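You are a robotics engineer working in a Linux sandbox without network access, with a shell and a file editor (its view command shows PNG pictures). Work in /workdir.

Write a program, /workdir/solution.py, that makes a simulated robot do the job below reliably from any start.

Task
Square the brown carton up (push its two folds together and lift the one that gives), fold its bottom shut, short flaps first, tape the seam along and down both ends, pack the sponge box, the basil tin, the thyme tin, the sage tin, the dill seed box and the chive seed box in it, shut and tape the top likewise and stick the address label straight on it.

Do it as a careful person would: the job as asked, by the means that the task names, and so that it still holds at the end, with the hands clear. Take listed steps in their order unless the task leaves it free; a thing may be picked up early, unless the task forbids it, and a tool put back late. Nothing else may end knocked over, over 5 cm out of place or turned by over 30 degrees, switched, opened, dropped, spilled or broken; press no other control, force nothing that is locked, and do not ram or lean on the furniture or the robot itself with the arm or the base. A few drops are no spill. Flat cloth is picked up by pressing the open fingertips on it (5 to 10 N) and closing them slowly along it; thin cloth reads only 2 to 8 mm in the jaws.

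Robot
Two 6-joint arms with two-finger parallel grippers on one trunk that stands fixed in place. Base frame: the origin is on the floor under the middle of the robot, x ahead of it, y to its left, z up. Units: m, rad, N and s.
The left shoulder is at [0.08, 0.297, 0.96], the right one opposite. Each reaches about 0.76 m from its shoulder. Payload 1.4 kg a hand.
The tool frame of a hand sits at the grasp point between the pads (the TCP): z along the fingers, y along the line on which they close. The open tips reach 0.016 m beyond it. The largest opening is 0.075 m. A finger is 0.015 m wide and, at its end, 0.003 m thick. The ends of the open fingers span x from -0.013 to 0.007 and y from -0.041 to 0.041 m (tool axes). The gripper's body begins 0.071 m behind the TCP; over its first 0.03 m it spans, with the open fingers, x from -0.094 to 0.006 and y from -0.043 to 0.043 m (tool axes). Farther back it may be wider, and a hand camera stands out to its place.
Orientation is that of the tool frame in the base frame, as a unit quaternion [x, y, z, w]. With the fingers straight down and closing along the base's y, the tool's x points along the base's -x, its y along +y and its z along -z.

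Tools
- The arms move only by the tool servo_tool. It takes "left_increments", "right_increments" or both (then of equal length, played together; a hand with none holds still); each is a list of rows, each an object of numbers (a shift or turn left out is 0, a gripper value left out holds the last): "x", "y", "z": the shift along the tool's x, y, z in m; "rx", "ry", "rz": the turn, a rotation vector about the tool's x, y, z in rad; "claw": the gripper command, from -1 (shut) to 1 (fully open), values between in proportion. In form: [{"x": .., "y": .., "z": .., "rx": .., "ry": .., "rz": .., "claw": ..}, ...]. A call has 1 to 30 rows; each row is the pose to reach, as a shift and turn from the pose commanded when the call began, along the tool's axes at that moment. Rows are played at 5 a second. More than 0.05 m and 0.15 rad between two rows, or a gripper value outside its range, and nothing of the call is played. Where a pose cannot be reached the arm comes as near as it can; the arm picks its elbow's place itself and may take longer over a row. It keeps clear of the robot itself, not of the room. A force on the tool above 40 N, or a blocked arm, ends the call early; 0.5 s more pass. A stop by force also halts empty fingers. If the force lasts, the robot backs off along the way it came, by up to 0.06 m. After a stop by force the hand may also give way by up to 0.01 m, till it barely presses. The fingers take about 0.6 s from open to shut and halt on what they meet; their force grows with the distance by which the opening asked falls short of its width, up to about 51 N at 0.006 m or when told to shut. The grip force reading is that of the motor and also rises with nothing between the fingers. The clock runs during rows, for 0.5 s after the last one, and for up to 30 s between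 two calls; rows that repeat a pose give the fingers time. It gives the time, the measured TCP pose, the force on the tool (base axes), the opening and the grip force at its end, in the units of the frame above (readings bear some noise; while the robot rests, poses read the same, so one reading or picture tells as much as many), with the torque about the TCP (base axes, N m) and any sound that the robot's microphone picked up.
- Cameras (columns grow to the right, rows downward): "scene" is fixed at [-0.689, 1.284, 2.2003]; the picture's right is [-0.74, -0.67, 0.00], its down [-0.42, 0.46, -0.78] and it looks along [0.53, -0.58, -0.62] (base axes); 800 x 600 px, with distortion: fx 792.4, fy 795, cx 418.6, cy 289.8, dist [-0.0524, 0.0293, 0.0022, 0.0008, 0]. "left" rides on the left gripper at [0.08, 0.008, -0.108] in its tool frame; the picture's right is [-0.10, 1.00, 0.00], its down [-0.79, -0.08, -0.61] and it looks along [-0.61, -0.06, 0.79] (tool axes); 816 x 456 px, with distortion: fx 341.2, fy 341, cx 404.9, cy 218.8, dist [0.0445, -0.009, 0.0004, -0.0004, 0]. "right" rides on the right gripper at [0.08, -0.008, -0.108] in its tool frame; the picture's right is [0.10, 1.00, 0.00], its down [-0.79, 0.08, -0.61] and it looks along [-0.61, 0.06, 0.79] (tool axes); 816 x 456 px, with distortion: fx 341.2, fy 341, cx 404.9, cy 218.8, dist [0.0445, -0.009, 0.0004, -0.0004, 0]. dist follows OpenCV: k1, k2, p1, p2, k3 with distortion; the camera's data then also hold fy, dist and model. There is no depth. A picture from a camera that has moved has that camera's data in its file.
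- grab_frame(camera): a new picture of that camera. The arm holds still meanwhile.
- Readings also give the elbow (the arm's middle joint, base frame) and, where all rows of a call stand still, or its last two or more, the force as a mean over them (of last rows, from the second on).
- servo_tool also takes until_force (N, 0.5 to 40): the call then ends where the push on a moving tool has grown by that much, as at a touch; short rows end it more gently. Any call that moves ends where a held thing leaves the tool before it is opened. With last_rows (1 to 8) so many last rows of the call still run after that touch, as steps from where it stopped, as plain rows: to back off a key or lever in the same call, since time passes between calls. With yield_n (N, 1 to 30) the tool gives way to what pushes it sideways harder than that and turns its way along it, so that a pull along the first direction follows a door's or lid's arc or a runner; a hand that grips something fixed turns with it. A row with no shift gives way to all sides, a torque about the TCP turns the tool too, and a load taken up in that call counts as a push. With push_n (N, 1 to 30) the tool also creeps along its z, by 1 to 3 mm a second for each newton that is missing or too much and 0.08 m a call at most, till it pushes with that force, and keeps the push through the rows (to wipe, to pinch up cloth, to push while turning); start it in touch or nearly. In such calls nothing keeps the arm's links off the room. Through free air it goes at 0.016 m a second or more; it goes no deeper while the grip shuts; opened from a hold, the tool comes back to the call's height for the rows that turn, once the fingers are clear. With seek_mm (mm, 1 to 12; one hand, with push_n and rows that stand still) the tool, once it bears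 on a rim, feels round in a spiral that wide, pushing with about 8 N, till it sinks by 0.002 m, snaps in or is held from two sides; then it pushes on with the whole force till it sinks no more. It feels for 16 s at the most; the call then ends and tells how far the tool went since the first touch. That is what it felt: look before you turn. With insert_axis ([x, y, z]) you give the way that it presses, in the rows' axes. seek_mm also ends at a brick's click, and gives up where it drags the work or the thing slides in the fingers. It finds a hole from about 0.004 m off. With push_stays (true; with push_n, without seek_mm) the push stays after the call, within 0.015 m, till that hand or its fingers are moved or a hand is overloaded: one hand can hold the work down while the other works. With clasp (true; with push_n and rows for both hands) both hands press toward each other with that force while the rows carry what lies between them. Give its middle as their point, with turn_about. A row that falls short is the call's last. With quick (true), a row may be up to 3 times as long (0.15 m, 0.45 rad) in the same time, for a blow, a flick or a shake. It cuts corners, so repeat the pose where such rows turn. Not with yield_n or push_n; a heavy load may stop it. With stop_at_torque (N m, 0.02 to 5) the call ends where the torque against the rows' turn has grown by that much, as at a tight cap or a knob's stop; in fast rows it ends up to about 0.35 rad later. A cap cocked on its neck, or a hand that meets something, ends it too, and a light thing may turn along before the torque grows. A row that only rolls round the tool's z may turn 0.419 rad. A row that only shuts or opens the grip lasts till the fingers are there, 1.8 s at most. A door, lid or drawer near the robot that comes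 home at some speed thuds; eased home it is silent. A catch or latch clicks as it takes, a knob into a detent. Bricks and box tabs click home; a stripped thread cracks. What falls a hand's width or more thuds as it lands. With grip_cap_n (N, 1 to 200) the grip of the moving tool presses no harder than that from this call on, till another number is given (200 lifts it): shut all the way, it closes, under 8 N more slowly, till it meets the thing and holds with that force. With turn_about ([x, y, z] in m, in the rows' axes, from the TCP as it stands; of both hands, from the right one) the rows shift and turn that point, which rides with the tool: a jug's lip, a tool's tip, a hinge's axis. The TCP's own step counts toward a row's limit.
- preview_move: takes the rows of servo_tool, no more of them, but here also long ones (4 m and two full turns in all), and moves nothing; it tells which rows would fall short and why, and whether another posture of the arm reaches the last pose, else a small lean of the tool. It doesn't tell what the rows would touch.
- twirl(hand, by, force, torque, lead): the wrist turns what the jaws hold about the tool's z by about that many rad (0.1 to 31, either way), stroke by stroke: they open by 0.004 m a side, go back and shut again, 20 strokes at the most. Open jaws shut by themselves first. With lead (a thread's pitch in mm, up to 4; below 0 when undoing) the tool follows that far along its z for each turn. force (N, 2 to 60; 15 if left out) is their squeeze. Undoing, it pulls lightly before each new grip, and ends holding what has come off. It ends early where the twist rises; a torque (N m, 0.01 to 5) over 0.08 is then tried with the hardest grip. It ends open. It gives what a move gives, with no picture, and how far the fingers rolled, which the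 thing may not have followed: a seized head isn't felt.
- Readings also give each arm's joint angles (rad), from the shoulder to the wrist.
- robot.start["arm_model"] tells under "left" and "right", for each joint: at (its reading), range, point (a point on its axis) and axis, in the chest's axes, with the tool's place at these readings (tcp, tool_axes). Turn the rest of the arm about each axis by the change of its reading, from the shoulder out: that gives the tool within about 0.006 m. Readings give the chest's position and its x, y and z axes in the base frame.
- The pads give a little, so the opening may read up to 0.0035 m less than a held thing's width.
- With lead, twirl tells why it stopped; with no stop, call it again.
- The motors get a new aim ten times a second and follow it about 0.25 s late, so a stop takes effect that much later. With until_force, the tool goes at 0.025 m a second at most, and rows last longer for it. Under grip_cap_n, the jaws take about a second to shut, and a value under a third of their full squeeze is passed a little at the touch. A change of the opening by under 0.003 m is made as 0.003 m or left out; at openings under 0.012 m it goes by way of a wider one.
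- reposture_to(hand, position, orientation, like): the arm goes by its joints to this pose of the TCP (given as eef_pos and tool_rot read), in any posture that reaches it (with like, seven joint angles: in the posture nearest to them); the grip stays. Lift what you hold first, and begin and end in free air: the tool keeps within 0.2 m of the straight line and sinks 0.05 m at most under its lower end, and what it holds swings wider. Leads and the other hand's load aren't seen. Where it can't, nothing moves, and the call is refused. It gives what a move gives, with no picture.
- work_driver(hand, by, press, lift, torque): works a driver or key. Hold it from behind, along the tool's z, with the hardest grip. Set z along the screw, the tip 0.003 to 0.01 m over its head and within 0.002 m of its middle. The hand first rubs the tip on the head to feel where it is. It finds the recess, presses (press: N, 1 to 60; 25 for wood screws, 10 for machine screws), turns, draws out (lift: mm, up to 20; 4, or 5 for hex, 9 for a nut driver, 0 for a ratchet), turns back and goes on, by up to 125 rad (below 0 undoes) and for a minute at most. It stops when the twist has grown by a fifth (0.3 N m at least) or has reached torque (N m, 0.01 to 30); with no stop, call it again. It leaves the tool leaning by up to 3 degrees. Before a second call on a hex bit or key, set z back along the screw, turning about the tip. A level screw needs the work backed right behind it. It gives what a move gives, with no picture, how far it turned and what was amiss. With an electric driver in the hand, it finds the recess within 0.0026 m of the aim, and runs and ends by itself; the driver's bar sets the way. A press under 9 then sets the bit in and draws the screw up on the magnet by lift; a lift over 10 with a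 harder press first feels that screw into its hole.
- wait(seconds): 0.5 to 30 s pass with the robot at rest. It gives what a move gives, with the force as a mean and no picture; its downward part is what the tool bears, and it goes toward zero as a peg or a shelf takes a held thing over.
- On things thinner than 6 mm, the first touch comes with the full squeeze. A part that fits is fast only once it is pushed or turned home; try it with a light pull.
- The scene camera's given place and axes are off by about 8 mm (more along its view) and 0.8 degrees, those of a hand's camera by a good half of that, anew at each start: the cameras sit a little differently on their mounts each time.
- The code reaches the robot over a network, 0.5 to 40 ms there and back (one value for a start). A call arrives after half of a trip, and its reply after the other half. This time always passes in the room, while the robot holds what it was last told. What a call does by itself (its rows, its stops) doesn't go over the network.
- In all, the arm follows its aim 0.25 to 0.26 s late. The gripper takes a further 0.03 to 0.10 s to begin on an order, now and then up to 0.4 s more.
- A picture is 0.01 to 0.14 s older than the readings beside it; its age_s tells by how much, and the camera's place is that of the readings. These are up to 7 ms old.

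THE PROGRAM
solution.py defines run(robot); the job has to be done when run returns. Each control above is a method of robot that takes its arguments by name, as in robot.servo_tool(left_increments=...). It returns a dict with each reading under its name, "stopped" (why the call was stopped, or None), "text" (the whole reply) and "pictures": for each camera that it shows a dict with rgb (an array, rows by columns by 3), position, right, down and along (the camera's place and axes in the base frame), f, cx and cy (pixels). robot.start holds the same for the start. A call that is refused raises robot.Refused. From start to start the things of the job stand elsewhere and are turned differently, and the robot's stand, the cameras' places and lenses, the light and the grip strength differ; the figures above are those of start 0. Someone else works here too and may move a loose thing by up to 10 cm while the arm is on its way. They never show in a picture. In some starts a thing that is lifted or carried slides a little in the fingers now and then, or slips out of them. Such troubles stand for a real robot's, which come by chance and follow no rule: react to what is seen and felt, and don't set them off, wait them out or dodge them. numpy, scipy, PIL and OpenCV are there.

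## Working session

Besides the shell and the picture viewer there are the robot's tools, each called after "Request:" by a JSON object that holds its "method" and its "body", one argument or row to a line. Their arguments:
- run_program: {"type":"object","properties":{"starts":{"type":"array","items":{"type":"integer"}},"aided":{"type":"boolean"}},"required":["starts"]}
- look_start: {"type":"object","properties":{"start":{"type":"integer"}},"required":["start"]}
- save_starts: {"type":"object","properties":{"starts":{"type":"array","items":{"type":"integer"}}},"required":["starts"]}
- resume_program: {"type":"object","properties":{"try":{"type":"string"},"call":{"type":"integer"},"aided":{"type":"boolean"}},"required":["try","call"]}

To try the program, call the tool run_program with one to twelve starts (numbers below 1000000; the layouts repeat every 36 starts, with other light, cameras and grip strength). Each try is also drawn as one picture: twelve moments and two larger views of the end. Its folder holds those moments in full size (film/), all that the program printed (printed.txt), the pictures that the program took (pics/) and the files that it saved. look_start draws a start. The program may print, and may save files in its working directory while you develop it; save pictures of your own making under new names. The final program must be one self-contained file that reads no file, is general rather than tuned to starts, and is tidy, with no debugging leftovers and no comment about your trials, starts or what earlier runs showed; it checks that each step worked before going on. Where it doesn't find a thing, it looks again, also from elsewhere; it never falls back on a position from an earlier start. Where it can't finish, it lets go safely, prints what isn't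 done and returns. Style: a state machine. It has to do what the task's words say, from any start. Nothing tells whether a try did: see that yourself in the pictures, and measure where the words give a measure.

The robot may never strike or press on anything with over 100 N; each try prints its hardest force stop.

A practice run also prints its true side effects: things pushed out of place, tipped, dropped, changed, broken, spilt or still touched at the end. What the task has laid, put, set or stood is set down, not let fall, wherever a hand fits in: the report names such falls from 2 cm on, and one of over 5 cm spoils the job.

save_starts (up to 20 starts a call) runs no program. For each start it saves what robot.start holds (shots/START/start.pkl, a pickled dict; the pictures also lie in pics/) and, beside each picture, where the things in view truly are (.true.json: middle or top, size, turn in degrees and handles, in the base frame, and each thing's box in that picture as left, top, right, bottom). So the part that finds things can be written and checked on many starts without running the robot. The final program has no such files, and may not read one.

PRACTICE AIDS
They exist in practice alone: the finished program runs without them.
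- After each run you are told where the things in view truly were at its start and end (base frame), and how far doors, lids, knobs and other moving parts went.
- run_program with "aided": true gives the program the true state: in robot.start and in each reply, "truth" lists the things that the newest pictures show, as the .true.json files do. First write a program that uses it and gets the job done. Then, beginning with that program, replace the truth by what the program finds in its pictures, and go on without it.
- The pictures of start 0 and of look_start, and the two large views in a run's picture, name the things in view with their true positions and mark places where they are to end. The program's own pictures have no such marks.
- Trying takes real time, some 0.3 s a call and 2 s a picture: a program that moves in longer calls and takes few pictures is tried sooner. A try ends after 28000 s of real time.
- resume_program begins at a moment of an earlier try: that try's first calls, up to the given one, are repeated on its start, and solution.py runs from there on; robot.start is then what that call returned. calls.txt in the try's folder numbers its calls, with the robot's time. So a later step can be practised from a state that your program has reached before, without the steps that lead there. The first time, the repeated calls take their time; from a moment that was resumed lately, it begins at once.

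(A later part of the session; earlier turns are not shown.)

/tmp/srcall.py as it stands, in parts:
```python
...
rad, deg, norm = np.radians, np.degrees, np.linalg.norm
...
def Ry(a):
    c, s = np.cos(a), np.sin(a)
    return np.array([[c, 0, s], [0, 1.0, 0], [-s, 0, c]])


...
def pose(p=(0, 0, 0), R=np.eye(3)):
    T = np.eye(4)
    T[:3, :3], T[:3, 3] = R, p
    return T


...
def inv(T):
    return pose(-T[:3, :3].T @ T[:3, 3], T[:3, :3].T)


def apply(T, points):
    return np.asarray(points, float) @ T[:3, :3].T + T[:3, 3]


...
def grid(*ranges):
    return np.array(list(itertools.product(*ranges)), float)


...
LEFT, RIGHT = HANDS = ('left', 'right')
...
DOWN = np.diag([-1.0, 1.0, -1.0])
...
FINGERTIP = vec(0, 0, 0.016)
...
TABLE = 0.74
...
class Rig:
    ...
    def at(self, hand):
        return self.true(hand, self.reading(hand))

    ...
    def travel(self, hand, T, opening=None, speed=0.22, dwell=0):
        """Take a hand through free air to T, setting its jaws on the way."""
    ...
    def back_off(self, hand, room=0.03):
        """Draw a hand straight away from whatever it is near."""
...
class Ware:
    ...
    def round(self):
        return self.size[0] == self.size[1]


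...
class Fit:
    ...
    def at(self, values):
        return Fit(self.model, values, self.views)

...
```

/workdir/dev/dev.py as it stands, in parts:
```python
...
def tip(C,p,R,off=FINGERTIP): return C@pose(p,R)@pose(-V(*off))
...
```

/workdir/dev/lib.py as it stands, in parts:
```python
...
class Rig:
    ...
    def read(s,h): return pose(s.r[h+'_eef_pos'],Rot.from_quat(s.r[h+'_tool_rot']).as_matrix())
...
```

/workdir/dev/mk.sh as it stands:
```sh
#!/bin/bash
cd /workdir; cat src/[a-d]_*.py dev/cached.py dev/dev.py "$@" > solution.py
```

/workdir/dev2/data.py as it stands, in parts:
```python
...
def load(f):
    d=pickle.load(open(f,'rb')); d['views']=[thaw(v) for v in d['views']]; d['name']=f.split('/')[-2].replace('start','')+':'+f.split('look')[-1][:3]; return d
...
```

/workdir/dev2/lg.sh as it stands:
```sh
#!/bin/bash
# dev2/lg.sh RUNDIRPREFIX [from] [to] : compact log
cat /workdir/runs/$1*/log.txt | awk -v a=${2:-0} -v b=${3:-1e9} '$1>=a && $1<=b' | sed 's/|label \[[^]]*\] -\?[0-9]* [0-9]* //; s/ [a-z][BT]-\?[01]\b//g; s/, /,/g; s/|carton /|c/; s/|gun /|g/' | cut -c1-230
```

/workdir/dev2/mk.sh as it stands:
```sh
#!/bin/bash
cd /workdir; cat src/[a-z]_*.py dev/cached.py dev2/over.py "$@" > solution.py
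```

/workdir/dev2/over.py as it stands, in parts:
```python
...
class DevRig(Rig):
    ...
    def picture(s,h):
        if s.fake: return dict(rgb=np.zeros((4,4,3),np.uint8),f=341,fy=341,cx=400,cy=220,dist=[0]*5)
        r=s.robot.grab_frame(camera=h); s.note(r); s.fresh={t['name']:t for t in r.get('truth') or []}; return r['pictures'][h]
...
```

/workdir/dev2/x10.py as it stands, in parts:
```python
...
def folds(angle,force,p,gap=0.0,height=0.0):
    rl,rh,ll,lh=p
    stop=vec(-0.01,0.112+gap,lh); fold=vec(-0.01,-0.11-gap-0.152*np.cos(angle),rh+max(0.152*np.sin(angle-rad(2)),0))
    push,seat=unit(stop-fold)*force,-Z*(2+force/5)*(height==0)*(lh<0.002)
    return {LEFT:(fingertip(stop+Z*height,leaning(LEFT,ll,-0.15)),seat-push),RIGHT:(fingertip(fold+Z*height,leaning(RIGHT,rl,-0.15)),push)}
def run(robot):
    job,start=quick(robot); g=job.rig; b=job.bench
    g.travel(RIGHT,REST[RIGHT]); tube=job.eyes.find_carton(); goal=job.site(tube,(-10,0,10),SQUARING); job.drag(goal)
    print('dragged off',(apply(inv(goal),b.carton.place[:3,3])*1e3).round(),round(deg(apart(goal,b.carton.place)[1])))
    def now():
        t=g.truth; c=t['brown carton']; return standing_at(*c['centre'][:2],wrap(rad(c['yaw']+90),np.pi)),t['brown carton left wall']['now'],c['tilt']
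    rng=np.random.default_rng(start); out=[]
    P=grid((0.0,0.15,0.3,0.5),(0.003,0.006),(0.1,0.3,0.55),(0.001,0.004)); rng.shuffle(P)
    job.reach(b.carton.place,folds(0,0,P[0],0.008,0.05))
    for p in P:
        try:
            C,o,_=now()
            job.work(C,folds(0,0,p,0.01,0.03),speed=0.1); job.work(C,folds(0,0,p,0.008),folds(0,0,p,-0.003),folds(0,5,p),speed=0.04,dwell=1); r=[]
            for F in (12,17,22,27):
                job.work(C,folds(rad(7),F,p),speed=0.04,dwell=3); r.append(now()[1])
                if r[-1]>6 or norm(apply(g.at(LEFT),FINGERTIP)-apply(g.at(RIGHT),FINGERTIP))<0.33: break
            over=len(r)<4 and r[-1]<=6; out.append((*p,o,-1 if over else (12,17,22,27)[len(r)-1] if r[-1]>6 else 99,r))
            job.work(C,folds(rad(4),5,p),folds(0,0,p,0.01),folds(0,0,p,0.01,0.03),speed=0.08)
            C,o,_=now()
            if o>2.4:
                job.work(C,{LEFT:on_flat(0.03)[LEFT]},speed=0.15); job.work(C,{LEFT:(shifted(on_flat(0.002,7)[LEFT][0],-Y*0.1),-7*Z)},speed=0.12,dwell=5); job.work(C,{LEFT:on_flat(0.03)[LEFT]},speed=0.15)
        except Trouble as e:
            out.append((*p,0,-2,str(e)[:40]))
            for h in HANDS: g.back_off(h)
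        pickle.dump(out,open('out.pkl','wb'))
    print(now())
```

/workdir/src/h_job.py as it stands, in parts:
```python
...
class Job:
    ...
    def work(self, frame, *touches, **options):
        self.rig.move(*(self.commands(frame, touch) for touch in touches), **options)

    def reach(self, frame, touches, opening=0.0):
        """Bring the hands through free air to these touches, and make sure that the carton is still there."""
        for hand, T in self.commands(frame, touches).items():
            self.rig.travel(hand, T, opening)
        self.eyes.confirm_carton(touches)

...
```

Request:
{"method": "run_program", "body": {
  "starts": [18,3,0,16],
  "aided": true
}}

```text
start 18: the program ran to its end; ended at 584 s after 268 calls; force stops 3, the hardest at 55 N; side effects: pa board l was pushed out of place; tee pile was pushed out of place; picture: runs/089_start18/film.png
truly, at the start (base frame, m): brown carton middle [0.374, -0.009, 0.742], turned -89.0 degrees; sponge box middle [0.443, 0.404, 0.77], turned -9.0 degrees; brown carton inside top [0.329, -0.01, 0.818], turned -89.0 degrees; basil tin middle [0.504, 0.218, 0.765], turned -20.0 degrees; thyme tin middle [0.522, 0.304, 0.765], turned -12.0 degrees; sage tin middle [0.54, 0.39, 0.765], turned -4.0 degrees; dill seed box middle [0.409, 0.236, 0.761], turned -14.0 degrees; chive seed box middle [0.425, 0.316, 0.761], turned -12.0 degrees; address label middle [0.407, -0.489, 0.824], turned -81.0 degrees; brown carton front bottom flap middle [0.285, -0.011, 0.742], turned to 0.0 degrees (shut 90.0, open 0.0); brown carton left bottom flap middle [0.288, 0.024, 0.748], turned to 0.0 degrees (shut 90.0, open 0.0); brown carton back bottom flap middle [0.289, -0.161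, 0.751], turned to 0.0 degrees (shut 90.0, open 0.0); brown carton left wall middle [0.373, 0.026, 0.748], turned to 2.0 degrees (shut 90.0, open 0.0); brown carton back wall middle [0.377, -0.159, 0.751], turned to 178.0 degrees (shut 90.0, open 0.0); brown carton left top flap middle [0.458, 0.028, 0.748], turned to 0.0 degrees (shut 90.0, open 0.0); brown carton front top flap middle [0.463, -0.007, 0.742], turned to 0.0 degrees (shut 90.0, open 0.0)
truly, at the end (base frame, m): brown carton middle [0.518, 0.568, 0.742], turned -112.0 degrees; brown carton inside top [0.477, 0.585, 0.818], turned -112.0 degrees; basil tin middle [0.625, 0.694, 0.765], turned -27.0 degrees; thyme tin middle [0.648, 0.776, 0.765], turned -19.0 degrees; sage tin middle [0.672, 0.856, 0.765], turned -10.0 degrees; dill seed box middle [0.549, 0.602, 0.762], turned 34.0 degrees; chive seed box middle [0.565, 0.795, 0.761], turned -14.0 degrees; address label middle [0.407, -0.489, 0.824], turned -81.0 degrees; brown carton left wall middle [0.532, 0.6, 0.748], turned to 2.0 degrees (shut 90.0, open 0.0); brown carton right wall middle [0.448, 0.396, 0.744], turned to 2.0 degrees (shut 90.0, open 0.0); brown carton left bottom flap middle [0.453, 0.632, 0.748], turned to -0.2 degrees (shut 90.0, open 0.0); brown carton right bottom flap middle [0.37, 0.428, 0.744], turned to -0.0 degrees (shut 90.0, open 0.0); brown carton back wall middle [0.462, 0.429, 0.751], turned to 178.0 degrees (shut 90.0, open 0.0); brown carton right top flap middle [0.527, 0.364, 0.744], turned to -0.0 degrees (shut 90.0, open 0.0); brown carton left top flap middle [0.61, 0.568, 0.748], turned to -0.0 degrees (shut 90.0, open 0.0); brown carton front bottom flap middle [0.436, 0.601, 0.742], turned to 0.4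 degrees (shut 90.0, open 0.0)
truly, parts that move: brown carton front bottom flap turns from 90 (shut) to 0 (open) degrees: 0 at the start, 0 to 0.5 on the way, 0.4 at the end; brown carton left bottom flap turns from 90 (shut) to 0 (open) degrees: 0 at the start, -0.3 to 0.1 on the way, -0.2 at the end; brown carton back bottom flap turns from 90 (shut) to 0 (open) degrees: 0 at the start, 0 to 0.5 on the way, 0.4 at the end; brown carton left wall turns from 90 (shut) to 0 (open) degrees: 2 at the start, 2 to 9 on the way, 2 at the end; brown carton back wall turns from 90 (shut) to 0 (open) degrees: 178 at the start, 171 to 178 on the way, 178 at the end; brown carton left top flap turns from 90 (shut) to 0 (open) degrees: 0 at the start, -0.1 to 0.1 on the way, -0 at the end; brown carton front top flap turns from 90 (shut) to 0 (open) degrees: 0 at the start, 0 to 0.3 on the way, 0.3 at the end; brown carton back top flap turns from 90 (shut) to 0 (open) degrees: 0 at the start, 0 to 0.4 on the way, 0.4 at the end
dragged off [ 5. -2.  0.] 5
(array([[ 0.9272,  0.3746,  0.    ,  0.518 ],
       [-0.3746,  0.9272,  0.    ,  0.568 ],
       [ 0.    ,  0.    ,  1.    ,  0.74  ],
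       [ 0.    ,  0.    ,  0.    ,  1.    ]]), 2.0, 0)

start 3: the program ran to its end; ended at 519 s after 232 calls; force stops 3, the hardest at 42 N; side effects: tee pile was pushed out of place; pa board l was pushed out of place; picture: runs/089_start3/film.png
truly, at the start (base frame, m): brown carton middle [0.525, 0.048, 0.742], turned -98.0 degrees; sponge box middle [0.591, 0.283, 0.77], turned 180.0 degrees; brown carton inside top [0.481, 0.054, 0.818], turned -98.0 degrees; basil tin middle [0.502, 0.458, 0.765], turned 169.0 degrees; thyme tin middle [0.498, 0.37, 0.765], turned 177.0 degrees; sage tin middle [0.494, 0.282, 0.765], turned -175.0 degrees; dill seed box middle [0.599, 0.455, 0.761], turned 175.0 degrees; chive seed box middle [0.596, 0.373, 0.761], turned 177.0 degrees; address label middle [0.5, -0.455, 0.824], turned -86.0 degrees; brown carton back bottom flap middle [0.418, -0.089, 0.751], turned to 0.0 degrees (shut 90.0, open 0.0); brown carton right bottom flap middle [0.417, -0.124, 0.744], turned to -0.0 degrees (shut 90.0, open 0.0); brown carton front bottom flap middle [0.437, 0.06, 0.742], turned to 0.0 degrees (shut 90.0, open 0.0); brown carton left bottom flap middle [0.446, 0.094, 0.748], turned to 0.0 degrees (shut 90.0, open 0.0); brown carton back wall middle [0.506, -0.1, 0.751], turned to 178.0 degrees (shut 90.0, open 0.0); brown carton left wall middle [0.53, 0.083, 0.748], turned to 2.0 degrees (shut 90.0, open 0.0); brown carton back top flap middle [0.594, -0.112, 0.751], turned to 0.0 degrees (shut 90.0, open 0.0)
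truly, at the end (base frame, m): brown carton middle [0.572, 0.511, 0.742], turned -99.0 degrees; sponge box middle [0.643, 0.675, 0.77], turned 175.0 degrees; brown carton inside top [0.528, 0.518, 0.818], turned -99.0 degrees; sage tin middle [0.523, 0.692, 0.765], turned -158.0 degrees; dill seed box middle [0.658, 0.839, 0.761], turned 170.0 degrees; chive seed box middle [0.648, 0.76, 0.761], turned 172.0 degrees; address label middle [0.5, -0.455, 0.824], turned -86.0 degrees; brown carton left wall middle [0.578, 0.546, 0.748], turned to 2.0 degrees (shut 90.0, open 0.0); brown carton right wall middle [0.543, 0.328, 0.744], turned to 2.0 degrees (shut 90.0, open 0.0); brown carton left bottom flap middle [0.494, 0.559, 0.748], turned to -0.1 degrees (shut 90.0, open 0.0); brown carton right bottom flap middle [0.459, 0.342, 0.744], turned to 0.0 degrees (shut 90.0, open 0.0); brown carton back wall middle [0.548, 0.363, 0.751], turned to 178.0 degrees (shut 90.0, open 0.0); brown carton right top flap middle [0.627, 0.315, 0.744], turned to -0.0 degrees (shut 90.0, open 0.0); brown carton left top flap middle [0.662, 0.532, 0.748], turned to 0.0 degrees (shut 90.0, open 0.0); brown carton front bottom flap middle [0.485, 0.525, 0.742], turned to 0.3 degrees (shut 90.0, open 0.0); goods board middle [0.605, 0.765, 0.744], turned 174.0 degrees
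truly, parts that move: brown carton back bottom flap turns from 90 (shut) to 0 (open) degrees: 0 at the start, 0 to 0.5 on the way, 0.4 at the end; brown carton right bottom flap turns from 90 (shut) to 0 (open) degrees: -0 at the start, -0.1 to 0.1 on the way, 0 at the end; brown carton front bottom flap turns from 90 (shut) to 0 (open) degrees: 0 at the start, 0 to 0.3 on the way, 0.3 at the end; brown carton left bottom flap turns from 90 (shut) to 0 (open) degrees: 0 at the start, -0.1 to 0.3 on the way, -0.1 at the end; brown carton back wall turns from 90 (shut) to 0 (open) degrees: 178 at the start, 177.9 to 178 on the way, 178 at the end; brown carton left wall turns from 90 (shut) to 0 (open) degrees: 2 at the start, 2 to 2.1 on the way, 2 at the end; brown carton back top flap turns from 90 (shut) to 0 (open) degrees: 0 at the start, 0 to 0.2 on the way, 0.2 at the end; brown carton left top flap turns from 90 (shut) to 0 (open) degrees: 0 at the start, -0.1 to 0 on the way, 0 at the end
dragged off [15. -0.  0.] 2
(array([[ 0.9877,  0.1564,  0.    ,  0.572 ],
       [-0.1564,  0.9877,  0.    ,  0.511 ],
       [ 0.    ,  0.    ,  1.    ,  0.74  ],
       [ 0.    ,  0.    ,  0.    ,  1.    ]]), 2.0, 0)

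start 0: the program ran to its end; ended at 588 s after 257 calls; force stops 1, the hardest at 50 N; side effects: pa board l tipped; pa board l on the floor; pa basil on the floor; pa thyme on the floor; pa sage on the floor; pa dill on the floor; picture: runs/089_start0/film.png
truly, at the start (base frame, m): brown carton middle [0.469, 0.024, 0.742], turned -103.0 degrees; sponge box middle [0.555, 0.342, 0.77], turned -76.0 degrees; brown carton inside top [0.426, 0.034, 0.818], turned -103.0 degrees; basil tin middle [0.407, 0.215, 0.765], turned -87.0 degrees; thyme tin middle [0.494, 0.231, 0.765], turned -79.0 degrees; sage tin middle [0.58, 0.248, 0.765], turned -71.0 degrees; dill seed box middle [0.387, 0.309, 0.761], turned -82.0 degrees; chive seed box middle [0.467, 0.325, 0.761], turned -79.0 degrees; address label middle [0.545, -0.509, 0.824], turned -87.0 degrees; brown carton back bottom flap middle [0.349, -0.102, 0.751], turned to 0.0 degrees (shut 90.0, open 0.0); brown carton front bottom flap middle [0.382, 0.044, 0.742], turned to 0.0 degrees (shut 90.0, open 0.0); brown carton left bottom flap middle [0.394, 0.077, 0.748], turned to 0.0 degrees (shut 90.0, open 0.0); brown carton back wall middle [0.435, -0.122, 0.751], turned to 178.0 degrees (shut 90.0, open 0.0); goods board middle [0.484, 0.281, 0.744], turned -79.0 degrees; brown carton left wall middle [0.477, 0.058, 0.748], turned to 2.0 degrees (shut 90.0, open 0.0); brown carton back top flap middle [0.522, -0.142, 0.751], turned to 0.0 degrees (shut 90.0, open 0.0)
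truly, at the end (base frame, m): brown carton middle [0.476, 0.538, 0.742], turned -81.0 degrees; brown carton inside top [0.432, 0.531, 0.818], turned -81.0 degrees; basil tin middle [0.15, 0.413, 0.025], turned 119.0 degrees; thyme tin middle [0.37, 0.647, 0.016], turned 12.0 degrees; sage tin middle [0.083, 0.568, 0.016], turned -104.0 degrees; address label middle [0.545, -0.509, 0.824], turned -87.0 degrees; brown carton left wall middle [0.471, 0.573, 0.748], turned to 2.0 degrees (shut 90.0, open 0.0); brown carton right wall middle [0.506, 0.356, 0.744], turned to 2.0 degrees (shut 90.0, open 0.0); brown carton left bottom flap middle [0.387, 0.56, 0.749], turned to -1.0 degrees (shut 90.0, open 0.0); brown carton right bottom flap middle [0.422, 0.342, 0.744], turned to 0.1 degrees (shut 90.0, open 0.0); brown carton back wall middle [0.5, 0.391, 0.751], turned to 178.0 degrees (shut 90.0, open 0.0); brown carton left top flap middle [0.555, 0.587, 0.748], turned to -0.2 degrees (shut 90.0, open 0.0); brown carton front bottom flap middle [0.389, 0.524, 0.743], turned to 1.3 degrees (shut 90.0, open 0.0); brown carton back bottom flap middle [0.412, 0.376, 0.751], turned to 0.3 degrees (shut 90.0, open 0.0); brown carton right top flap middle [0.59, 0.369, 0.744], turned to 0.1 degrees (shut 90.0, open 0.0); brown carton front top flap middle [0.564, 0.553, 0.742], turned to 0.5 degrees (shut 90.0, open 0.0)
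truly, parts that move: brown carton back bottom flap turns from 90 (shut) to 0 (open) degrees: 0 at the start, 0 to 0.4 on the way, 0.3 at the end; brown carton front bottom flap turns from 90 (shut) to 0 (open) degrees: 0 at the start, 0 to 2 on the way, 1.3 at the end; brown carton left bottom flap turns from 90 (shut) to 0 (open) degrees: 0 at the start, -1.5 to 0 on the way, -1 at the end; brown carton back wall turns from 90 (shut) to 0 (open) degrees: 178 at the start, 166.7 to 178 on the way, 178 at the end; brown carton left wall turns from 90 (shut) to 0 (open) degrees: 2 at the start, 2 to 13.3 on the way, 2 at the end; brown carton back top flap turns from 90 (shut) to 0 (open) degrees: 0 at the start, -0.3 to 0.3 on the way, 0.3 at the end; brown carton left top flap turns from 90 (shut) to 0 (open) degrees: 0 at the start, -0.7 to 0 on the way, -0.2 at the end; brown carton front top flap turns from 90 (shut) to 0 (open) degrees: 0 at the start, 0 to 0.6 on the way, 0.5 at the end
dragged off [-11.   4.   0.] 1
(array([[ 0.9877, -0.1564,  0.    ,  0.476 ],
       [ 0.1564,  0.9877,  0.    ,  0.538 ],
       [ 0.    ,  0.    ,  1.    ,  0.74  ],
       [ 0.    ,  0.    ,  0.    ,  1.    ]]), 2.0, 0)

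start 16: the program ran to its end; ended at 493 s after 237 calls; force stops 2, the hardest at 46 N; side effects: pa board l was pushed out of place; picture: runs/089_start16/film.png
truly, at the start (base frame, m): brown carton middle [0.443, 0.11, 0.742], turned -71.0 degrees; sponge box middle [0.38, 0.342, 0.77], turned 83.0 degrees; brown carton inside top [0.401, 0.095, 0.818], turned -71.0 degrees; basil tin middle [0.564, 0.41, 0.765], turned 73.0 degrees; thyme tin middle [0.477, 0.425, 0.765], turned 81.0 degrees; sage tin middle [0.39, 0.439, 0.765], turned 89.0 degrees; dill seed box middle [0.55, 0.314, 0.761], turned 78.0 degrees; chive seed box middle [0.469, 0.328, 0.761], turned 80.0 degrees; address label middle [0.505, -0.407, 0.824], turned -100.0 degrees; brown carton front bottom flap middle [0.359, 0.081, 0.742], turned to 0.0 degrees (shut 90.0, open 0.0); brown carton back bottom flap middle [0.407, -0.061, 0.751], turned to 0.0 degrees (shut 90.0, open 0.0); brown carton left bottom flap middle [0.351, 0.116, 0.748], turned to 0.0 degrees (shut 90.0, open 0.0); brown carton left wall middle [0.431, 0.143, 0.748], turned to 2.0 degrees (shut 90.0, open 0.0); brown carton back wall middle [0.491, -0.032, 0.751], turned to 178.0 degrees (shut 90.0, open 0.0); brown carton left top flap middle [0.512, 0.17, 0.748], turned to 0.0 degrees (shut 90.0, open 0.0); brown carton front top flap middle [0.527, 0.138, 0.742], turned to 0.0 degrees (shut 90.0, open 0.0)
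truly, at the end (base frame, m): brown carton middle [0.516, 0.534, 0.742], turned -81.0 degrees; sponge box middle [0.36, 0.663, 0.77], turned 107.0 degrees; brown carton inside top [0.472, 0.527, 0.818], turned -81.0 degrees; basil tin middle [0.494, 0.775, 0.765], turned 94.0 degrees; thyme tin middle [0.416, 0.764, 0.765], turned 100.0 degrees; dill seed box middle [0.536, 0.683, 0.761], turned 85.0 degrees; chive seed box middle [0.439, 0.685, 0.761], turned 100.0 degrees; address label middle [0.503, -0.411, 0.824], turned -99.0 degrees; brown carton left wall middle [0.511, 0.569, 0.748], turned to 2.0 degrees (shut 90.0, open 0.0); goods board middle [0.424, 0.729, 0.744], turned 101.0 degrees; brown carton left bottom flap middle [0.427, 0.556, 0.748], turned to -0.2 degrees (shut 90.0, open 0.0); brown carton right wall middle [0.545, 0.351, 0.744], turned to 2.0 degrees (shut 90.0, open 0.0); brown carton left top flap middle [0.595, 0.582, 0.748], turned to 0.2 degrees (shut 90.0, open 0.0); brown carton right bottom flap middle [0.461, 0.338, 0.744], turned to -0.1 degrees (shut 90.0, open 0.0); brown carton front bottom flap middle [0.429, 0.52, 0.742], turned to 0.6 degrees (shut 90.0, open 0.0); brown carton back wall middle [0.54, 0.386, 0.751], turned to 178.0 degrees (shut 90.0, open 0.0)
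truly, parts that move: brown carton front bottom flap turns from 90 (shut) to 0 (open) degrees: 0 at the start, 0 to 0.6 on the way, 0.6 at the end; brown carton back bottom flap turns from 90 (shut) to 0 (open) degrees: 0 at the start, 0 to 0.5 on the way, 0.5 at the end; brown carton left bottom flap turns from 90 (shut) to 0 (open) degrees: 0 at the start, -0.2 to 0 on the way, -0.2 at the end; brown carton left wall turns from 90 (shut) to 0 (open) degrees: 2 at the start, 2 to 8.5 on the way, 2 at the end; brown carton back wall turns from 90 (shut) to 0 (open) degrees: 178 at the start, 171.5 to 178 on the way, 178 at the end; brown carton left top flap turns from 90 (shut) to 0 (open) degrees: 0 at the start, 0 to 0.2 on the way, 0.2 at the end; brown carton front top flap turns from 90 (shut) to 0 (open) degrees: 0 at the start, 0 to 0.1 on the way, 0.1 at the end; brown carton right wall turns from 90 (shut) to 0 (open) degrees: 2 at the start, 2 to 8.5 on the way, 2 at the end
dragged off [-1. -3.  0.] 7
(array([[ 0.9877, -0.1564,  0.    ,  0.516 ],
       [ 0.1564,  0.9877,  0.    ,  0.534 ],
       [ 0.    ,  0.    ,  1.    ,  0.74  ],
       [ 0.    ,  0.    ,  0.    ,  1.    ]]), 2.0, 0)
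```

```bash
cd /workdir; python - <<'E'
import pickle,numpy as np
from collections import defaultdict
R=defaultdict(dict)
for s in (18,3,0,16):
    for k,o in enumerate(pickle.load(open(f'runs/089_start{s}/out.pkl','rb'))):
        R[tuple(o[:4])][s]=('ov' if o[5]==-1 else 'X' if o[5]==-2 else '--' if o[5]==99 else str(o[5]))+('*' if o[4]>2.4 else '')+f'({k})'
for p in sorted(R): print(p[0],p[1]*1e3,p[2],p[3]*1e3,*[R[p].get(s) for s in (18,3,0,16)])
E
dev2/lg.sh 089_start18 60 110 | sed 's/|g\[[^]]*\] -\?[0-9]* [0-9]* //; s/ [br]W[0-9]*//g' | cut -c1-120 | head -24
```

```text
0.0 3.0 0.1 1.0 ov(21) X(24) 27(27) ov(36)
0.0 3.0 0.1 4.0 X(2) ov(29) ov(8) ov(31)
0.0 3.0 0.3 1.0 ov(26) ov(14) 22(2) X(47)
0.0 3.0 0.3 4.0 ov(0) ov(9) ov(15) ov(0)
0.0 3.0 0.55 1.0 ov(24) ov(8) --(0) 17(4)
0.0 3.0 0.55 4.0 ov(32) ov(46) ov(41) ov(25)
0.0 6.0 0.1 1.0 ov(29) ov(37) ov(13) --(2)
0.0 6.0 0.1 4.0 X(4) ov(45) ov(38) ov(19)
0.0 6.0 0.3 1.0 22(9) ov(35) 17(23) 22(1)
0.0 6.0 0.3 4.0 ov(45) ov(36) ov(33) ov(29)
0.0 6.0 0.55 1.0 27(11) ov(28) ov(10) ov(38)
0.0 6.0 0.55 4.0 ov(18) ov(3) ov(7) ov(3)
0.15 3.0 0.1 1.0 --(13) ov(17) 17(37) ov(32)
0.15 3.0 0.1 4.0 ov(33) ov(19) ov(36) ov(41)
0.15 3.0 0.3 1.0 ov(34) ov(43) ov(42) 22(20)
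0.15 3.0 0.3 4.0 X(1) ov(30) ov(46) 17(21)
0.15 3.0 0.55 1.0 X(39) ov(42) ov(18) 17(8)
0.15 3.0 0.55 4.0 X(42) ov(10) ov(26) X(45)
0.15 6.0 0.1 1.0 ov(23) ov(5) 22(1) ov(7)
0.15 6.0 0.1 4.0 ov(47) ov(47) ov(9) ov(39)
0.15 6.0 0.3 1.0 ov(43) ov(22) 22(6) ov(16)
0.15 6.0 0.3 4.0 ov(22) ov(21) ov(4) ov(33)
0.15 6.0 0.55 1.0 12(7) ov(0) ov(11) ov(14)
0.15 6.0 0.55 4.0 ov(16) ov(6) ov(21) ov(34)
0.3 3.0 0.1 1.0 X(5) ov(2) --(28) ov(10)
0.3 3.0 0.1 4.0 --(14) ov(11) ov(29) ov(27)
0.3 3.0 0.3 1.0 ov(19) ov(39) --(31) ov(30)
0.3 3.0 0.3 4.0 ov(38) ov(33) ov(22) ov(26)
0.3 3.0 0.55 1.0 ov(35) ov(13) ov(12) 12(13)
0.3 3.0 0.55 4.0 ov(12) ov(34) ov(43) ov(17)
0.3 6.0 0.1 1.0 ov(20) X(23) 22(14) ov(12)
0.3 6.0 0.1 4.0 ov(36) ov(4) ov(47) ov(42)
0.3 6.0 0.3 1.0 ov(30) ov(31) 12(30) ov(22)
0.3 6.0 0.3 4.0 ov(44) ov(38) ov(45) ov(9)
0.3 6.0 0.55 1.0 17(3) ov(40) 17(5) ov(40)
0.3 6.0 0.55 4.0 ov(46) ov(20) ov(19) ov(43)
0.5 3.0 0.1 1.0 ov(41) ov(44) ov(16) --(11)
0.5 3.0 0.1 4.0 ov(37) ov(7) ov(24) ov(18)
0.5 3.0 0.3 1.0 17(40) X(26) 12(34) 17(5)
0.5 3.0 0.3 4.0 ov(10) ov(1) X(39) ov(37)
0.5 3.0 0.55 1.0 27(8) ov(18) --(35) 17(23)
0.5 3.0 0.55 4.0 ov(27) ov(12) ov(44) ov(44)
0.5 6.0 0.1 1.0 ov(17) ov(32) 27(32) ov(15)
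0.5 6.0 0.1 4.0 ov(15) ov(27) ov(3) ov(6)
0.5 6.0 0.3 1.0 X(31) ov(25) ov(17) ov(24)
0.5 6.0 0.3 4.0 ov(25) ov(41) ov(20) ov(35)
0.5 6.0 0.55 1.0 ov(6) ov(15) ov(25) 17(28)
0.5 6.0 0.55 4.0 ov(28) ov(16) ov(40) ov(46)
60.4 run:2005 lW2 |c[0.379,0.071,0.747] -94 1 l[375,175,746]F[5,16,-3]w0 r[352,-184,757]F[2,-16,-1]w0
62.1 run:2005 lW2 |c[0.379,0.071,0.747] -94 1 l[376,174,746]F[-1,22,-1]w0 r[353,-182,757]F[-5,-24,0]w0
63.9 run:2005 lW2 |c[0.379,0.071,0.742] -94 0 l[375,183,744]F[1,0,0]w0 r[351,-192,755]F[-1,-2,0]w0 STOP stopped in row 6
66.0 back_off:521 lW2 |c[0.379,0.071,0.742] -94 0 l[375,182,783]F[0,1,-3]w0 r[353,-183,757]F[-2,-2,0]w0
68.1 back_off:521 lW2 |c[0.379,0.071,0.742] -94 0 l[375,182,783]F[0,0,-2]w0 r[353,-185,795]F[-1,0,-2]w0
69.0 run:2003 lW2 |c[0.379,0.071,0.742] -94 0 l[378,193,774]F[-4,1,1]w0 r[351,-200,773]F[-2,-2,0]w0
71.6 run:2003 lW2 |c[0.38,0.072,0.742] -94 0 l[376,180,744]F[1,4,-1]w0 r[350,-187,743]F[2,-5,1]w0
73.8 run:2005 lW2 |c[0.381,0.072,0.747] -94 2 l[378,177,745]F[0,13,-2]w0 r[352,-184,756]F[0,-14,-2]w0
75.5 run:2005 lW2 |c[0.383,0.072,0.747] -94 2 l[380,176,745]F[2,15,0]w0 r[353,-182,757]F[-7,-20,1]w0
77.3 run:2005 lW2 |c[0.384,0.072,0.746] -94 2 l[381,175,745]F[0,22,-2]w0 r[354,-180,757]F[0,-23,1]w0
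78.9 run:2005 lW2 |c[0.384,0.072,0.742] -94 0 l[381,185,744]F[2,0,-1]w0 r[349,-193,757]F[-2,0,-1]w0 STOP stopped in row 
81.0 back_off:521 lW2 |c[0.384,0.069,0.742] -94 0 l[381,185,783]F[0,0,-3]w0 r[353,-181,757]F[-1,-1,0]w0
83.1 back_off:521 lW2 |c[0.384,0.069,0.742] -94 0 l[381,185,783]F[1,0,-1]w0 r[352,-183,795]F[0,0,-3]w0
84.7 run:2003 lW2 |c[0.384,0.069,0.742] -94 0 l[383,192,771]F[-4,0,2]w0 r[354,-203,777]F[1,0,2]w0
87.1 run:2003 lW2 |c[0.384,0.071,0.742] -93 0 l[377,179,740]F[3,5,-2]w0 r[358,-188,748]F[-3,-6,1]w0
89.0 run:2005 lW2 |c[0.384,0.072,0.746] -93 2 l[376,178,741]F[3,11,-3]w0 r[359,-184,761]F[-1,-11,-3]w0
90.6 run:2005 lW8 |c[0.385,0.072,0.742] -93 0 l[377,177,741]F[-2,15,0]w0 r[360,-182,762]F[-3,-16,2]w0
93.2 run:2008 lW2 |c[0.385,0.071,0.742] -94 0 l[382,193,770]F[4,-1,-4]w0 r[355,-201,775]F[0,1,-3]w0
94.7 run:2003 lW2 |c[0.385,0.071,0.742] -94 0 l[383,193,773]F[0,1,-1]w0 r[356,-200,776]F[-5,-2,1]w0
97.3 run:2003 lW2 |c[0.386,0.072,0.743] -94 0 l[383,180,744]F[-2,5,-1]w0 r[358,-186,746]F[-1,-5,0]w0
99.5 run:2005 lW2 |c[0.388,0.072,0.747] -94 2 l[383,178,744]F[-1,13,-1]w0 r[362,-183,759]F[-4,-12,0]w0
101.2 run:2005 lW2 |c[0.389,0.073,0.747] -94 2 l[385,177,745]F[-2,18,-2]w0 r[360,-181,759]F[-1,-18,0]w0
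103.0 run:2005 lW2 |c[0.391,0.074,0.747] -94 2 l[387,176,745]F[-1,23,-1]w0 r[362,-179,760]F[-1,-22,-1]w0
104.6 run:2005 lW2 |c[0.39,0.074,0.742] -94 0 l[386,183,744]F[3,-1,-1]w0 r[359,-186,760]F[-1,-1,-1]w0 STOP stopped in ro
```

```bash
cd /workdir; python - <<'E'
s=open('dev2/x10.py').read()
s=s[:s.index('    rng=np.random')]+'''    rng=np.random.default_rng(start); out=[]
    P=grid((0.15,0.3,0.45),(0.0045,0.0065,0.0085),(0.3,0.55),(0.001,)); P=np.r_[rng.permutation(P),rng.permutation(P)]
    C0=now()[0]; job.reach(C0,folds(0,0,P[0],0.012,0.05)); tip=lambda h: apply(g.at(h),FINGERTIP); off=None; bad=0
    for p in P:
        try:
            C,o,_=now(); e=apply(inv(C0),C[:3,3])[1]
            if abs(e)>0.03: print('walked',len(out)); break
            job.work(C,folds(0,0,p,0.012,0.02),speed=0.1); C=C@pose(-Y*np.clip(e,-0.004,0.004))
            t=folds(0,0,(p[0],0.0,p[2],p[3]),0.012); job.work(C,{h:(T,-Z*3) for h,(T,f) in t.items()},speed=0.04,dwell=2)
            off=tip(RIGHT)[2]-TABLE-0.003*np.sin(p[0]); offl=tip(LEFT)[2]-TABLE-0.003*np.sin(p[2]); q=p+(0,off,0,0)
            job.work(C,folds(0,0,q,0.004),speed=0.03,dwell=1); q[1]+=0.7*(p[1]+off-(tip(RIGHT)[2]-TABLE))
            job.work(C,folds(0,0,q,-0.003),folds(0,3,q,-0.003),speed=0.02,dwell=1); h=tip(RIGHT)[2]-TABLE-off; r=[]; way=[folds(0,3,q,-0.003),folds(0,7,q),folds(rad(3),11,q)]
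            job.work(C,*way[1:],speed=0.03)
            for F in (14,18,22,26):
                way.append(folds(rad(6),F,q)); job.work(C,way[-1],speed=0.03,dwell=3); r.append(now()[1])
                if r[-1]>5 or norm(tip(LEFT)-tip(RIGHT))<0.335: break
            over=len(r)<4 and r[-1]<=5; out.append((*p,o,-1 if over else (14,18,22,26)[len(r)-1] if r[-1]>5 else 99,r,h,off,offl,tip(LEFT)[2]-TABLE-offl))
            job.work(C,*way[::-1],folds(0,0,q,0.012),speed=0.05)
        except Trouble as e:
            out.append((*p,0,-2,str(e)[:40],0,0,0,0)); bad+=1
            for h in HANDS: g.back_off(h)
            if bad>4: break
        pickle.dump(out,open('out.pkl','wb'))
    for h in HANDS: g.back_off(h)
    g.travel(LEFT,pose((0.3,0.3,1.15),Ry(-1.3)@DOWN)); g.picture(LEFT)
'''
open('dev2/x10.py','w').write(s)
E
dev2/mk.sh dev2/x10.py
cat > /tmp/sq.py <<'E'
import pickle,numpy as np,sys,glob
from collections import defaultdict
R=defaultdict(lambda: defaultdict(list)); F=sorted(glob.glob(f'/workdir/runs/{sys.argv[1]}_start*/out.pkl'))
for f in F:
    O=pickle.load(open(f,'rb')); print(f[14:25],len(O),'off r,l',np.median([o[8:10] for o in O],0).round(4)*1e3,'pre-open',[o[4] for o in O if o[4]>2.4],[o[6] for o in O if o[5]==-2][:2])
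    for o in O: R[tuple(o[:4])][f].append(('ov' if o[5]==-1 else 'X' if o[5]==-2 else '--' if o[5]==99 else str(o[5]))+f'@{o[7]*1e3:.0f}')
for p in sorted(R): print(p[0],p[1]*1e3,p[2],' | '.join(' '.join(R[p][f]) for f in F))
E
```

```text
(no output)
```

Request:
{"method": "run_program", "body": {
  "starts": [18,3,0],
  "aided": true
}}

```text
start 18: the program ran to its end; ended at 518 s after 308 calls; force stops 4, the hardest at 40 N; side effects: none; picture: runs/090_start18/film.png
truly, at the start (base frame, m): brown carton middle [0.374, -0.009, 0.742], turned -89.0 degrees; sponge box middle [0.443, 0.404, 0.77], turned -9.0 degrees; brown carton inside top [0.329, -0.01, 0.818], turned -89.0 degrees; basil tin middle [0.504, 0.218, 0.765], turned -20.0 degrees; thyme tin middle [0.522, 0.304, 0.765], turned -12.0 degrees; sage tin middle [0.54, 0.39, 0.765], turned -4.0 degrees; dill seed box middle [0.409, 0.236, 0.761], turned -14.0 degrees; chive seed box middle [0.425, 0.316, 0.761], turned -12.0 degrees; address label middle [0.407, -0.489, 0.824], turned -81.0 degrees; brown carton front bottom flap middle [0.285, -0.011, 0.742], turned to 0.0 degrees (shut 90.0, open 0.0); brown carton left bottom flap middle [0.288, 0.024, 0.748], turned to 0.0 degrees (shut 90.0, open 0.0); brown carton back bottom flap middle [0.289, -0.161, 0.751], turned to 0.0 degrees (shut 90.0, open 0.0); brown carton left wall middle [0.373, 0.026, 0.748], turned to 2.0 degrees (shut 90.0, open 0.0); brown carton back wall middle [0.377, -0.159, 0.751], turned to 178.0 degrees (shut 90.0, open 0.0); brown carton left top flap middle [0.458, 0.028, 0.748], turned to 0.0 degrees (shut 90.0, open 0.0); brown carton front top flap middle [0.463, -0.007, 0.742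], turned to 0.0 degrees (shut 90.0, open 0.0)
truly, at the end (base frame, m): brown carton middle [0.376, 0.044, 0.742], turned -86.0 degrees; sponge box middle [0.443, 0.404, 0.77], turned -9.0 degrees; brown carton inside top [0.331, 0.04, 0.818], turned -86.0 degrees; basil tin middle [0.504, 0.218, 0.765], turned -20.0 degrees; thyme tin middle [0.522, 0.304, 0.765], turned -12.0 degrees; sage tin middle [0.54, 0.39, 0.765], turned -4.0 degrees; dill seed box middle [0.409, 0.236, 0.761], turned -14.0 degrees; chive seed box middle [0.425, 0.316, 0.761], turned -12.0 degrees; address label middle [0.407, -0.489, 0.824], turned -81.0 degrees; brown carton right wall middle [0.39, -0.141, 0.744], turned to 2.0 degrees (shut 90.0, open 0.0); brown carton right bottom flap middle [0.305, -0.147, 0.744], turned to 0.0 degrees (shut 90.0, open 0.0); green tape gun middle [0.391, -0.353, 0.778], turned 9.0 degrees; brown carton back wall middle [0.387, -0.106, 0.751], turned to 178.0 degrees (shut 90.0, open 0.0); brown carton back bottom flap middle [0.298, -0.112, 0.751], turned to 0.0 degrees (shut 90.0, open 0.0); brown carton back top flap middle [0.476, -0.099, 0.751], turned to 0.0 degrees (shut 90.0, open 0.0); tape board middle [0.402, -0.421, 0.744], turned -81.0 degrees
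truly, parts that move: brown carton front bottom flap turns from 90 (shut) to 0 (open) degrees: 0 at the start, 0 to 0.1 on the way, 0.1 at the end; brown carton left bottom flap turns from 90 (shut) to 0 (open) degrees: 0 at the start, 0 to 0 on the way, 0 at the end; brown carton back bottom flap turns from 90 (shut) to 0 (open) degrees: 0 at the start, 0 to 0 on the way, 0 at the end; brown carton left wall turns from 90 (shut) to 0 (open) degrees: 2 at the start, 2 to 7.5 on the way, 2 at the end; brown carton back wall turns from 90 (shut) to 0 (open) degrees: 178 at the start, 172.5 to 178 on the way, 178 at the end; brown carton left top flap turns from 90 (shut) to 0 (open) degrees: 0 at the start, 0 to 0 on the way, 0 at the end; brown carton front top flap turns from 90 (shut) to 0 (open) degrees: 0 at the start, 0 to 0 on the way, 0 at the end; brown carton back top flap turns from 90 (shut) to 0 (open) degrees: 0 at the start, 0 to 0 on the way, 0 at the end
dragged off [ 6. -1.  0.] 5

start 3: the program ran to its end; ended at 106 s after 58 calls; force stops 0; side effects: none; picture: runs/090_start3/film.png
truly, at the start (base frame, m): brown carton middle [0.525, 0.048, 0.742], turned -98.0 degrees; sponge box middle [0.591, 0.283, 0.77], turned 180.0 degrees; brown carton inside top [0.481, 0.054, 0.818], turned -98.0 degrees; basil tin middle [0.502, 0.458, 0.765], turned 169.0 degrees; thyme tin middle [0.498, 0.37, 0.765], turned 177.0 degrees; sage tin middle [0.494, 0.282, 0.765], turned -175.0 degrees; dill seed box middle [0.599, 0.455, 0.761], turned 175.0 degrees; chive seed box middle [0.596, 0.373, 0.761], turned 177.0 degrees; address label middle [0.5, -0.455, 0.824], turned -86.0 degrees; brown carton back bottom flap middle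 [0.418, -0.089, 0.751], turned to 0.0 degrees (shut 90.0, open 0.0); brown carton right bottom flap middle [0.417, -0.124, 0.744], turned to -0.0 degrees (shut 90.0, open 0.0); brown carton front bottom flap middle [0.437, 0.06, 0.742], turned to 0.0 degrees (shut 90.0, open 0.0); brown carton left bottom flap middle [0.446, 0.094, 0.748], turned to 0.0 degrees (shut 90.0, open 0.0); brown carton back wall middle [0.506, -0.1, 0.751], turned to 178.0 degrees (shut 90.0, open 0.0); brown carton left wall middle [0.53, 0.083, 0.748], turned to 2.0 degrees (shut 90.0, open 0.0); brown carton back top flap middle [0.594, -0.112, 0.751], turned to 0.0 degrees (shut 90.0, open 0.0)
truly, at the end (base frame, m): brown carton middle [0.484, 0.023, 0.742], turned -95.0 degrees; sponge box middle [0.591, 0.283, 0.77], turned 180.0 degrees; brown carton inside top [0.439, 0.027, 0.818], turned -95.0 degrees; basil tin middle [0.502, 0.458, 0.765], turned 169.0 degrees; thyme tin middle [0.498, 0.37, 0.765], turned 177.0 degrees; sage tin middle [0.494, 0.282, 0.765], turned -175.0 degrees; dill seed box middle [0.599, 0.455, 0.761], turned 175.0 degrees; chive seed box middle [0.596, 0.373, 0.761], turned 177.0 degrees; address label middle [0.5, -0.455, 0.824], turned -86.0 degrees; brown carton back wall middle [0.47, -0.126, 0.751], turned to 178.0 degrees (shut 90.0, open 0.0); brown carton back bottom flap middle [0.382, -0.118, 0.751], turned to 0.0 degrees (shut 90.0, open 0.0); green tape gun middle [0.495, -0.319, 0.778], turned 4.0 degrees; brown carton back top flap middle [0.559, -0.134, 0.751], turned to 0.0 degrees (shut 90.0, open 0.0); tape board middle [0.5, -0.387, 0.744], turned -86.0 degrees; brown carton front bottom flap middle [0.395, 0.031, 0.742], turned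 to 0.0 degrees (shut 90.0, open 0.0); brown carton front top flap middle [0.572, 0.015, 0.742], turned to 0.2 degrees (shut 90.0, open 0.0)
truly, parts that move: brown carton back bottom flap turns from 90 (shut) to 0 (open) degrees: 0 at the start, 0 to 0 on the way, 0 at the end; brown carton right bottom flap turns from 90 (shut) to 0 (open) degrees: -0 at the start, -0 to -0 on the way, 0 at the end; brown carton front bottom flap turns from 90 (shut) to 0 (open) degrees: 0 at the start, 0 to 0.1 on the way, 0 at the end; brown carton left bottom flap turns from 90 (shut) to 0 (open) degrees: 0 at the start, 0 to 0 on the way, 0 at the end; brown carton back wall turns from 90 (shut) to 0 (open) degrees: 178 at the start, 172 to 178 on the way, 178 at the end; brown carton left wall turns from 90 (shut) to 0 (open) degrees: 2 at the start, 2 to 8 on the way, 2 at the end; brown carton back top flap turns from 90 (shut) to 0 (open) degrees: 0 at the start, 0 to 0 on the way, 0 at the end; brown carton left top flap turns from 90 (shut) to 0 (open) degrees: 0 at the start, 0 to 0 on the way, 0 at the end
dragged off [14.  0.  0.] 2
walked 4

start 0: the program ran to its end; ended at 523 s after 301 calls; force stops 0; side effects: none; picture: runs/090_start0/film.png
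truly, at the start (base frame, m): brown carton middle [0.469, 0.024, 0.742], turned -103.0 degrees; sponge box middle [0.555, 0.342, 0.77], turned -76.0 degrees; brown carton inside top [0.426, 0.034, 0.818], turned -103.0 degrees; basil tin middle [0.407, 0.215, 0.765], turned -87.0 degrees; thyme tin middle [0.494, 0.231, 0.765], turned -79.0 degrees; sage tin middle [0.58, 0.248, 0.765], turned -71.0 degrees; dill seed box middle [0.387, 0.309, 0.761], turned -82.0 degrees; chive seed box middle [0.467, 0.325, 0.761], turned -79.0 degrees; address label middle [0.545, -0.509, 0.824], turned -87.0 degrees; brown carton back bottom flap middle [0.349, -0.102, 0.751], turned to 0.0 degrees (shut 90.0, open 0.0); brown carton front bottom flap middle [0.382, 0.044, 0.742], turned to 0.0 degrees (shut 90.0, open 0.0); brown carton left bottom flap middle [0.394, 0.077, 0.748], turned to 0.0 degrees (shut 90.0, open 0.0); brown carton back wall middle [0.435, -0.122, 0.751], turned to 178.0 degrees (shut 90.0, open 0.0); goods board middle [0.484, 0.281, 0.744], turned -79.0 degrees; brown carton left wall middle [0.477, 0.058, 0.748], turned to 2.0 degrees (shut 90.0, open 0.0); brown carton back top flap middle [0.522, -0.142, 0.751], turned to 0.0 degrees (shut 90.0, open 0.0)
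truly, at the end (base frame, m): brown carton middle [0.523, 0.02, 0.742], turned -104.0 degrees; sponge box middle [0.555, 0.342, 0.77], turned -76.0 degrees; basil tin middle [0.407, 0.215, 0.765], turned -87.0 degrees; thyme tin middle [0.494, 0.231, 0.765], turned -79.0 degrees; sage tin middle [0.58, 0.248, 0.765], turned -71.0 degrees; dill seed box middle [0.387, 0.309, 0.761], turned -82.0 degrees; chive seed box middle [0.467, 0.325, 0.761], turned -79.0 degrees; address label middle [0.545, -0.509, 0.824], turned -87.0 degrees; brown carton right wall middle [0.479, -0.16, 0.744], turned to 2.0 degrees (shut 90.0, open 0.0); brown carton right bottom flap middle [0.397, -0.14, 0.744], turned to -0.0 degrees (shut 90.0, open 0.0); brown carton back wall middle [0.488, -0.126, 0.751], turned to 178.0 degrees (shut 90.0, open 0.0); brown carton right top flap middle [0.562, -0.18, 0.744], turned to 0.2 degrees (shut 90.0, open 0.0); brown carton back bottom flap middle [0.401, -0.105, 0.751], turned to 0.0 degrees (shut 90.0, open 0.0); green tape gun middle [0.542, -0.373, 0.778], turned 3.0 degrees; brown carton back top flap middle [0.574, -0.147, 0.751], turned to 0.0 degrees (shut 90.0, open 0.0); tape board middle [0.546, -0.441, 0.744], turned -87.0 degrees
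truly, parts that move: brown carton back bottom flap turns from 90 (shut) to 0 (open) degrees: 0 at the start, 0 to 0 on the way, 0 at the end; brown carton front bottom flap turns from 90 (shut) to 0 (open) degrees: 0 at the start, 0 to 0.1 on the way, 0.1 at the end; brown carton left bottom flap turns from 90 (shut) to 0 (open) degrees: 0 at the start, 0 to 0 on the way, 0 at the end; brown carton back wall turns from 90 (shut) to 0 (open) degrees: 178 at the start, 171.1 to 178 on the way, 178 at the end; brown carton left wall turns from 90 (shut) to 0 (open) degrees: 2 at the start, 2 to 8.9 on the way, 2 at the end; brown carton back top flap turns from 90 (shut) to 0 (open) degrees: 0 at the start, 0 to 0 on the way, 0 at the end; brown carton left top flap turns from 90 (shut) to 0 (open) degrees: 0 at the start, 0 to 0 on the way, -0 at the end; brown carton front top flap turns from 90 (shut) to 0 (open) degrees: 0 at the start, 0 to 0 on the way, 0 at the end
dragged off [-11.   4.   0.] 1
```

```bash
cd /workdir; python /tmp/sq.py 090
```

```text
090_start0/ 36 off r,l [-2.6 -2.4] pre-open [] []
090_start18 36 off r,l [-0.2 -1.7] pre-open [] ['stopped in row 6 (left hand): the force ', 'stopped in row 5 (left hand): the force ']
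090_start3/ 4 off r,l [-3.9 -1.8] pre-open [] []
0.15 4.5 0.3 18@5 14@5 | 26@5 26@5 | 
0.15 4.5 0.55 14@6 14@5 | 18@6 X@0 | 
0.15 6.5 0.3 14@8 14@7 | 14@7 14@7 | 
0.15 6.5 0.55 14@8 14@7 | 14@7 14@8 | 
0.15 8.5 0.3 18@9 14@10 | 14@9 14@9 | 
0.15 8.5 0.55 14@11 18@9 | 14@9 ov@10 | 
0.3 4.5 0.3 26@5 14@7 | 26@5 22@4 | 
0.3 4.5 0.55 22@6 18@5 | 18@6 18@6 | 
0.3 6.5 0.3 14@7 14@7 | 14@6 14@6 | ov@6
0.3 6.5 0.55 14@8 ov@9 | ov@8 X@0 | 
0.3 8.5 0.3 14@9 14@9 | ov@9 14@7 | 
0.3 8.5 0.55 14@10 14@9 | X@0 ov@10 | 
0.45 4.5 0.3 --@5 --@5 | 22@5 18@5 | 22@5
0.45 4.5 0.55 26@6 22@6 | 14@6 18@6 | 
0.45 6.5 0.3 14@7 14@7 | 14@7 14@7 | 
0.45 6.5 0.55 14@8 18@8 | 14@10 14@8 | 14@7
0.45 8.5 0.3 14@10 14@11 | 14@9 14@9 | 
0.45 8.5 0.55 14@10 18@11 | X@0 ov@11 | ov@9
```

```bash
cd /workdir; python -c "
import pickle
for o in pickle.load(open('runs/090_start3/out.pkl','rb')): print([round(float(x),4) for x in o[:6]],o[6])"; dev2/lg.sh 090_start3 40 100 | sed 's/|g\[[^]]*\] -\?[0-9]* [0-9]* //; s/ [br]W[0-9]*//g; s/w0//g' | cut -c1-110 | awk 'NR>18' | head -24
```

```text
[0.45, 0.0065, 0.55, 0.001, 2.0, 14.0] [6.4]
[0.45, 0.0045, 0.3, 0.001, 2.0, 22.0] [2.0, 2.1, 8.0]
[0.45, 0.0085, 0.55, 0.001, 2.0, -1.0] [2.0]
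[0.3, 0.0065, 0.3, 0.001, 2.0, -1.0] [2.0]
75.2 run:2005 lW2 |c[0.493,0.061,0.742] -97 0 l[497,186,739]F[-5,0,2] r[443,-216,738]F[3,0,0]
76.7 run:2007 lW2 |c[0.493,0.061,0.742] -97 0 l[495,177,737]F[1,1,0] r[452,-205,745]F[-4,-1,1]
78.5 run:2008 lW2 |c[0.492,0.062,0.742] -96 0 l[496,171,738]F[0,2,0] r[452,-195,746]F[1,-3,1]
80.1 run:2009 lW2 |c[0.49,0.047,0.742] -95 0 l[490,146,752]F[-6,0,2] r[457,-166,763]F[0,0,2]
81.9 run:2011 lW2 |c[0.49,0.047,0.742] -95 0 l[484,137,756]F[6,0,-2] r[458,-159,778]F[-4,2,1]
84.7 run:2014 lW2 |c[0.49,0.045,0.745] -96 2 l[499,184,739]F[-4,0,0] r[449,-211,745]F[4,0,-2]
85.7 run:2004 lW2 |c[0.49,0.046,0.742] -96 0 l[493,169,761]F[8,-1,-2] r[451,-226,768]F[-5,0,1]
87.4 run:2005 lW2 |c[0.49,0.046,0.742] -96 0 l[491,175,740]F[-2,0,2] r[447,-223,739]F[4,0,-2]
88.6 run:2007 lW2 |c[0.49,0.046,0.742] -96 0 l[492,168,741]F[-5,2,1] r[452,-215,746]F[1,0,1]
90.4 run:2008 lW2 |c[0.489,0.05,0.743] -95 1 l[492,159,741]F[-3,4,1] r[455,-208,744]F[1,-3,1]
92.0 run:2009 lW2 |c[0.487,0.052,0.742] -95 0 l[491,158,738]F[5,10,1] r[456,-203,748]F[-7,-9,1]
93.8 run:2011 lW2 |c[0.484,0.028,0.742] -95 0 l[485,118,754]F[-4,1,2] r[461,-164,772]F[-3,-1,0]
96.6 run:2014 lW2 |c[0.484,0.023,0.746] -95 2 l[492,174,739]F[6,-1,-2] r[452,-219,745]F[5,1,-2]
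98.0 back_off:521 |c[0.484,0.023,0.746] -95 2 l[491,200,766]F[-4,-1,0] r[451,-219,745]F[5,0,1]
99.4 back_off:521 |c[0.484,0.023,0.746] -95 2 l[491,199,803]F[-3,0,-2] r[451,-219,745]F[4,-1,0]
```

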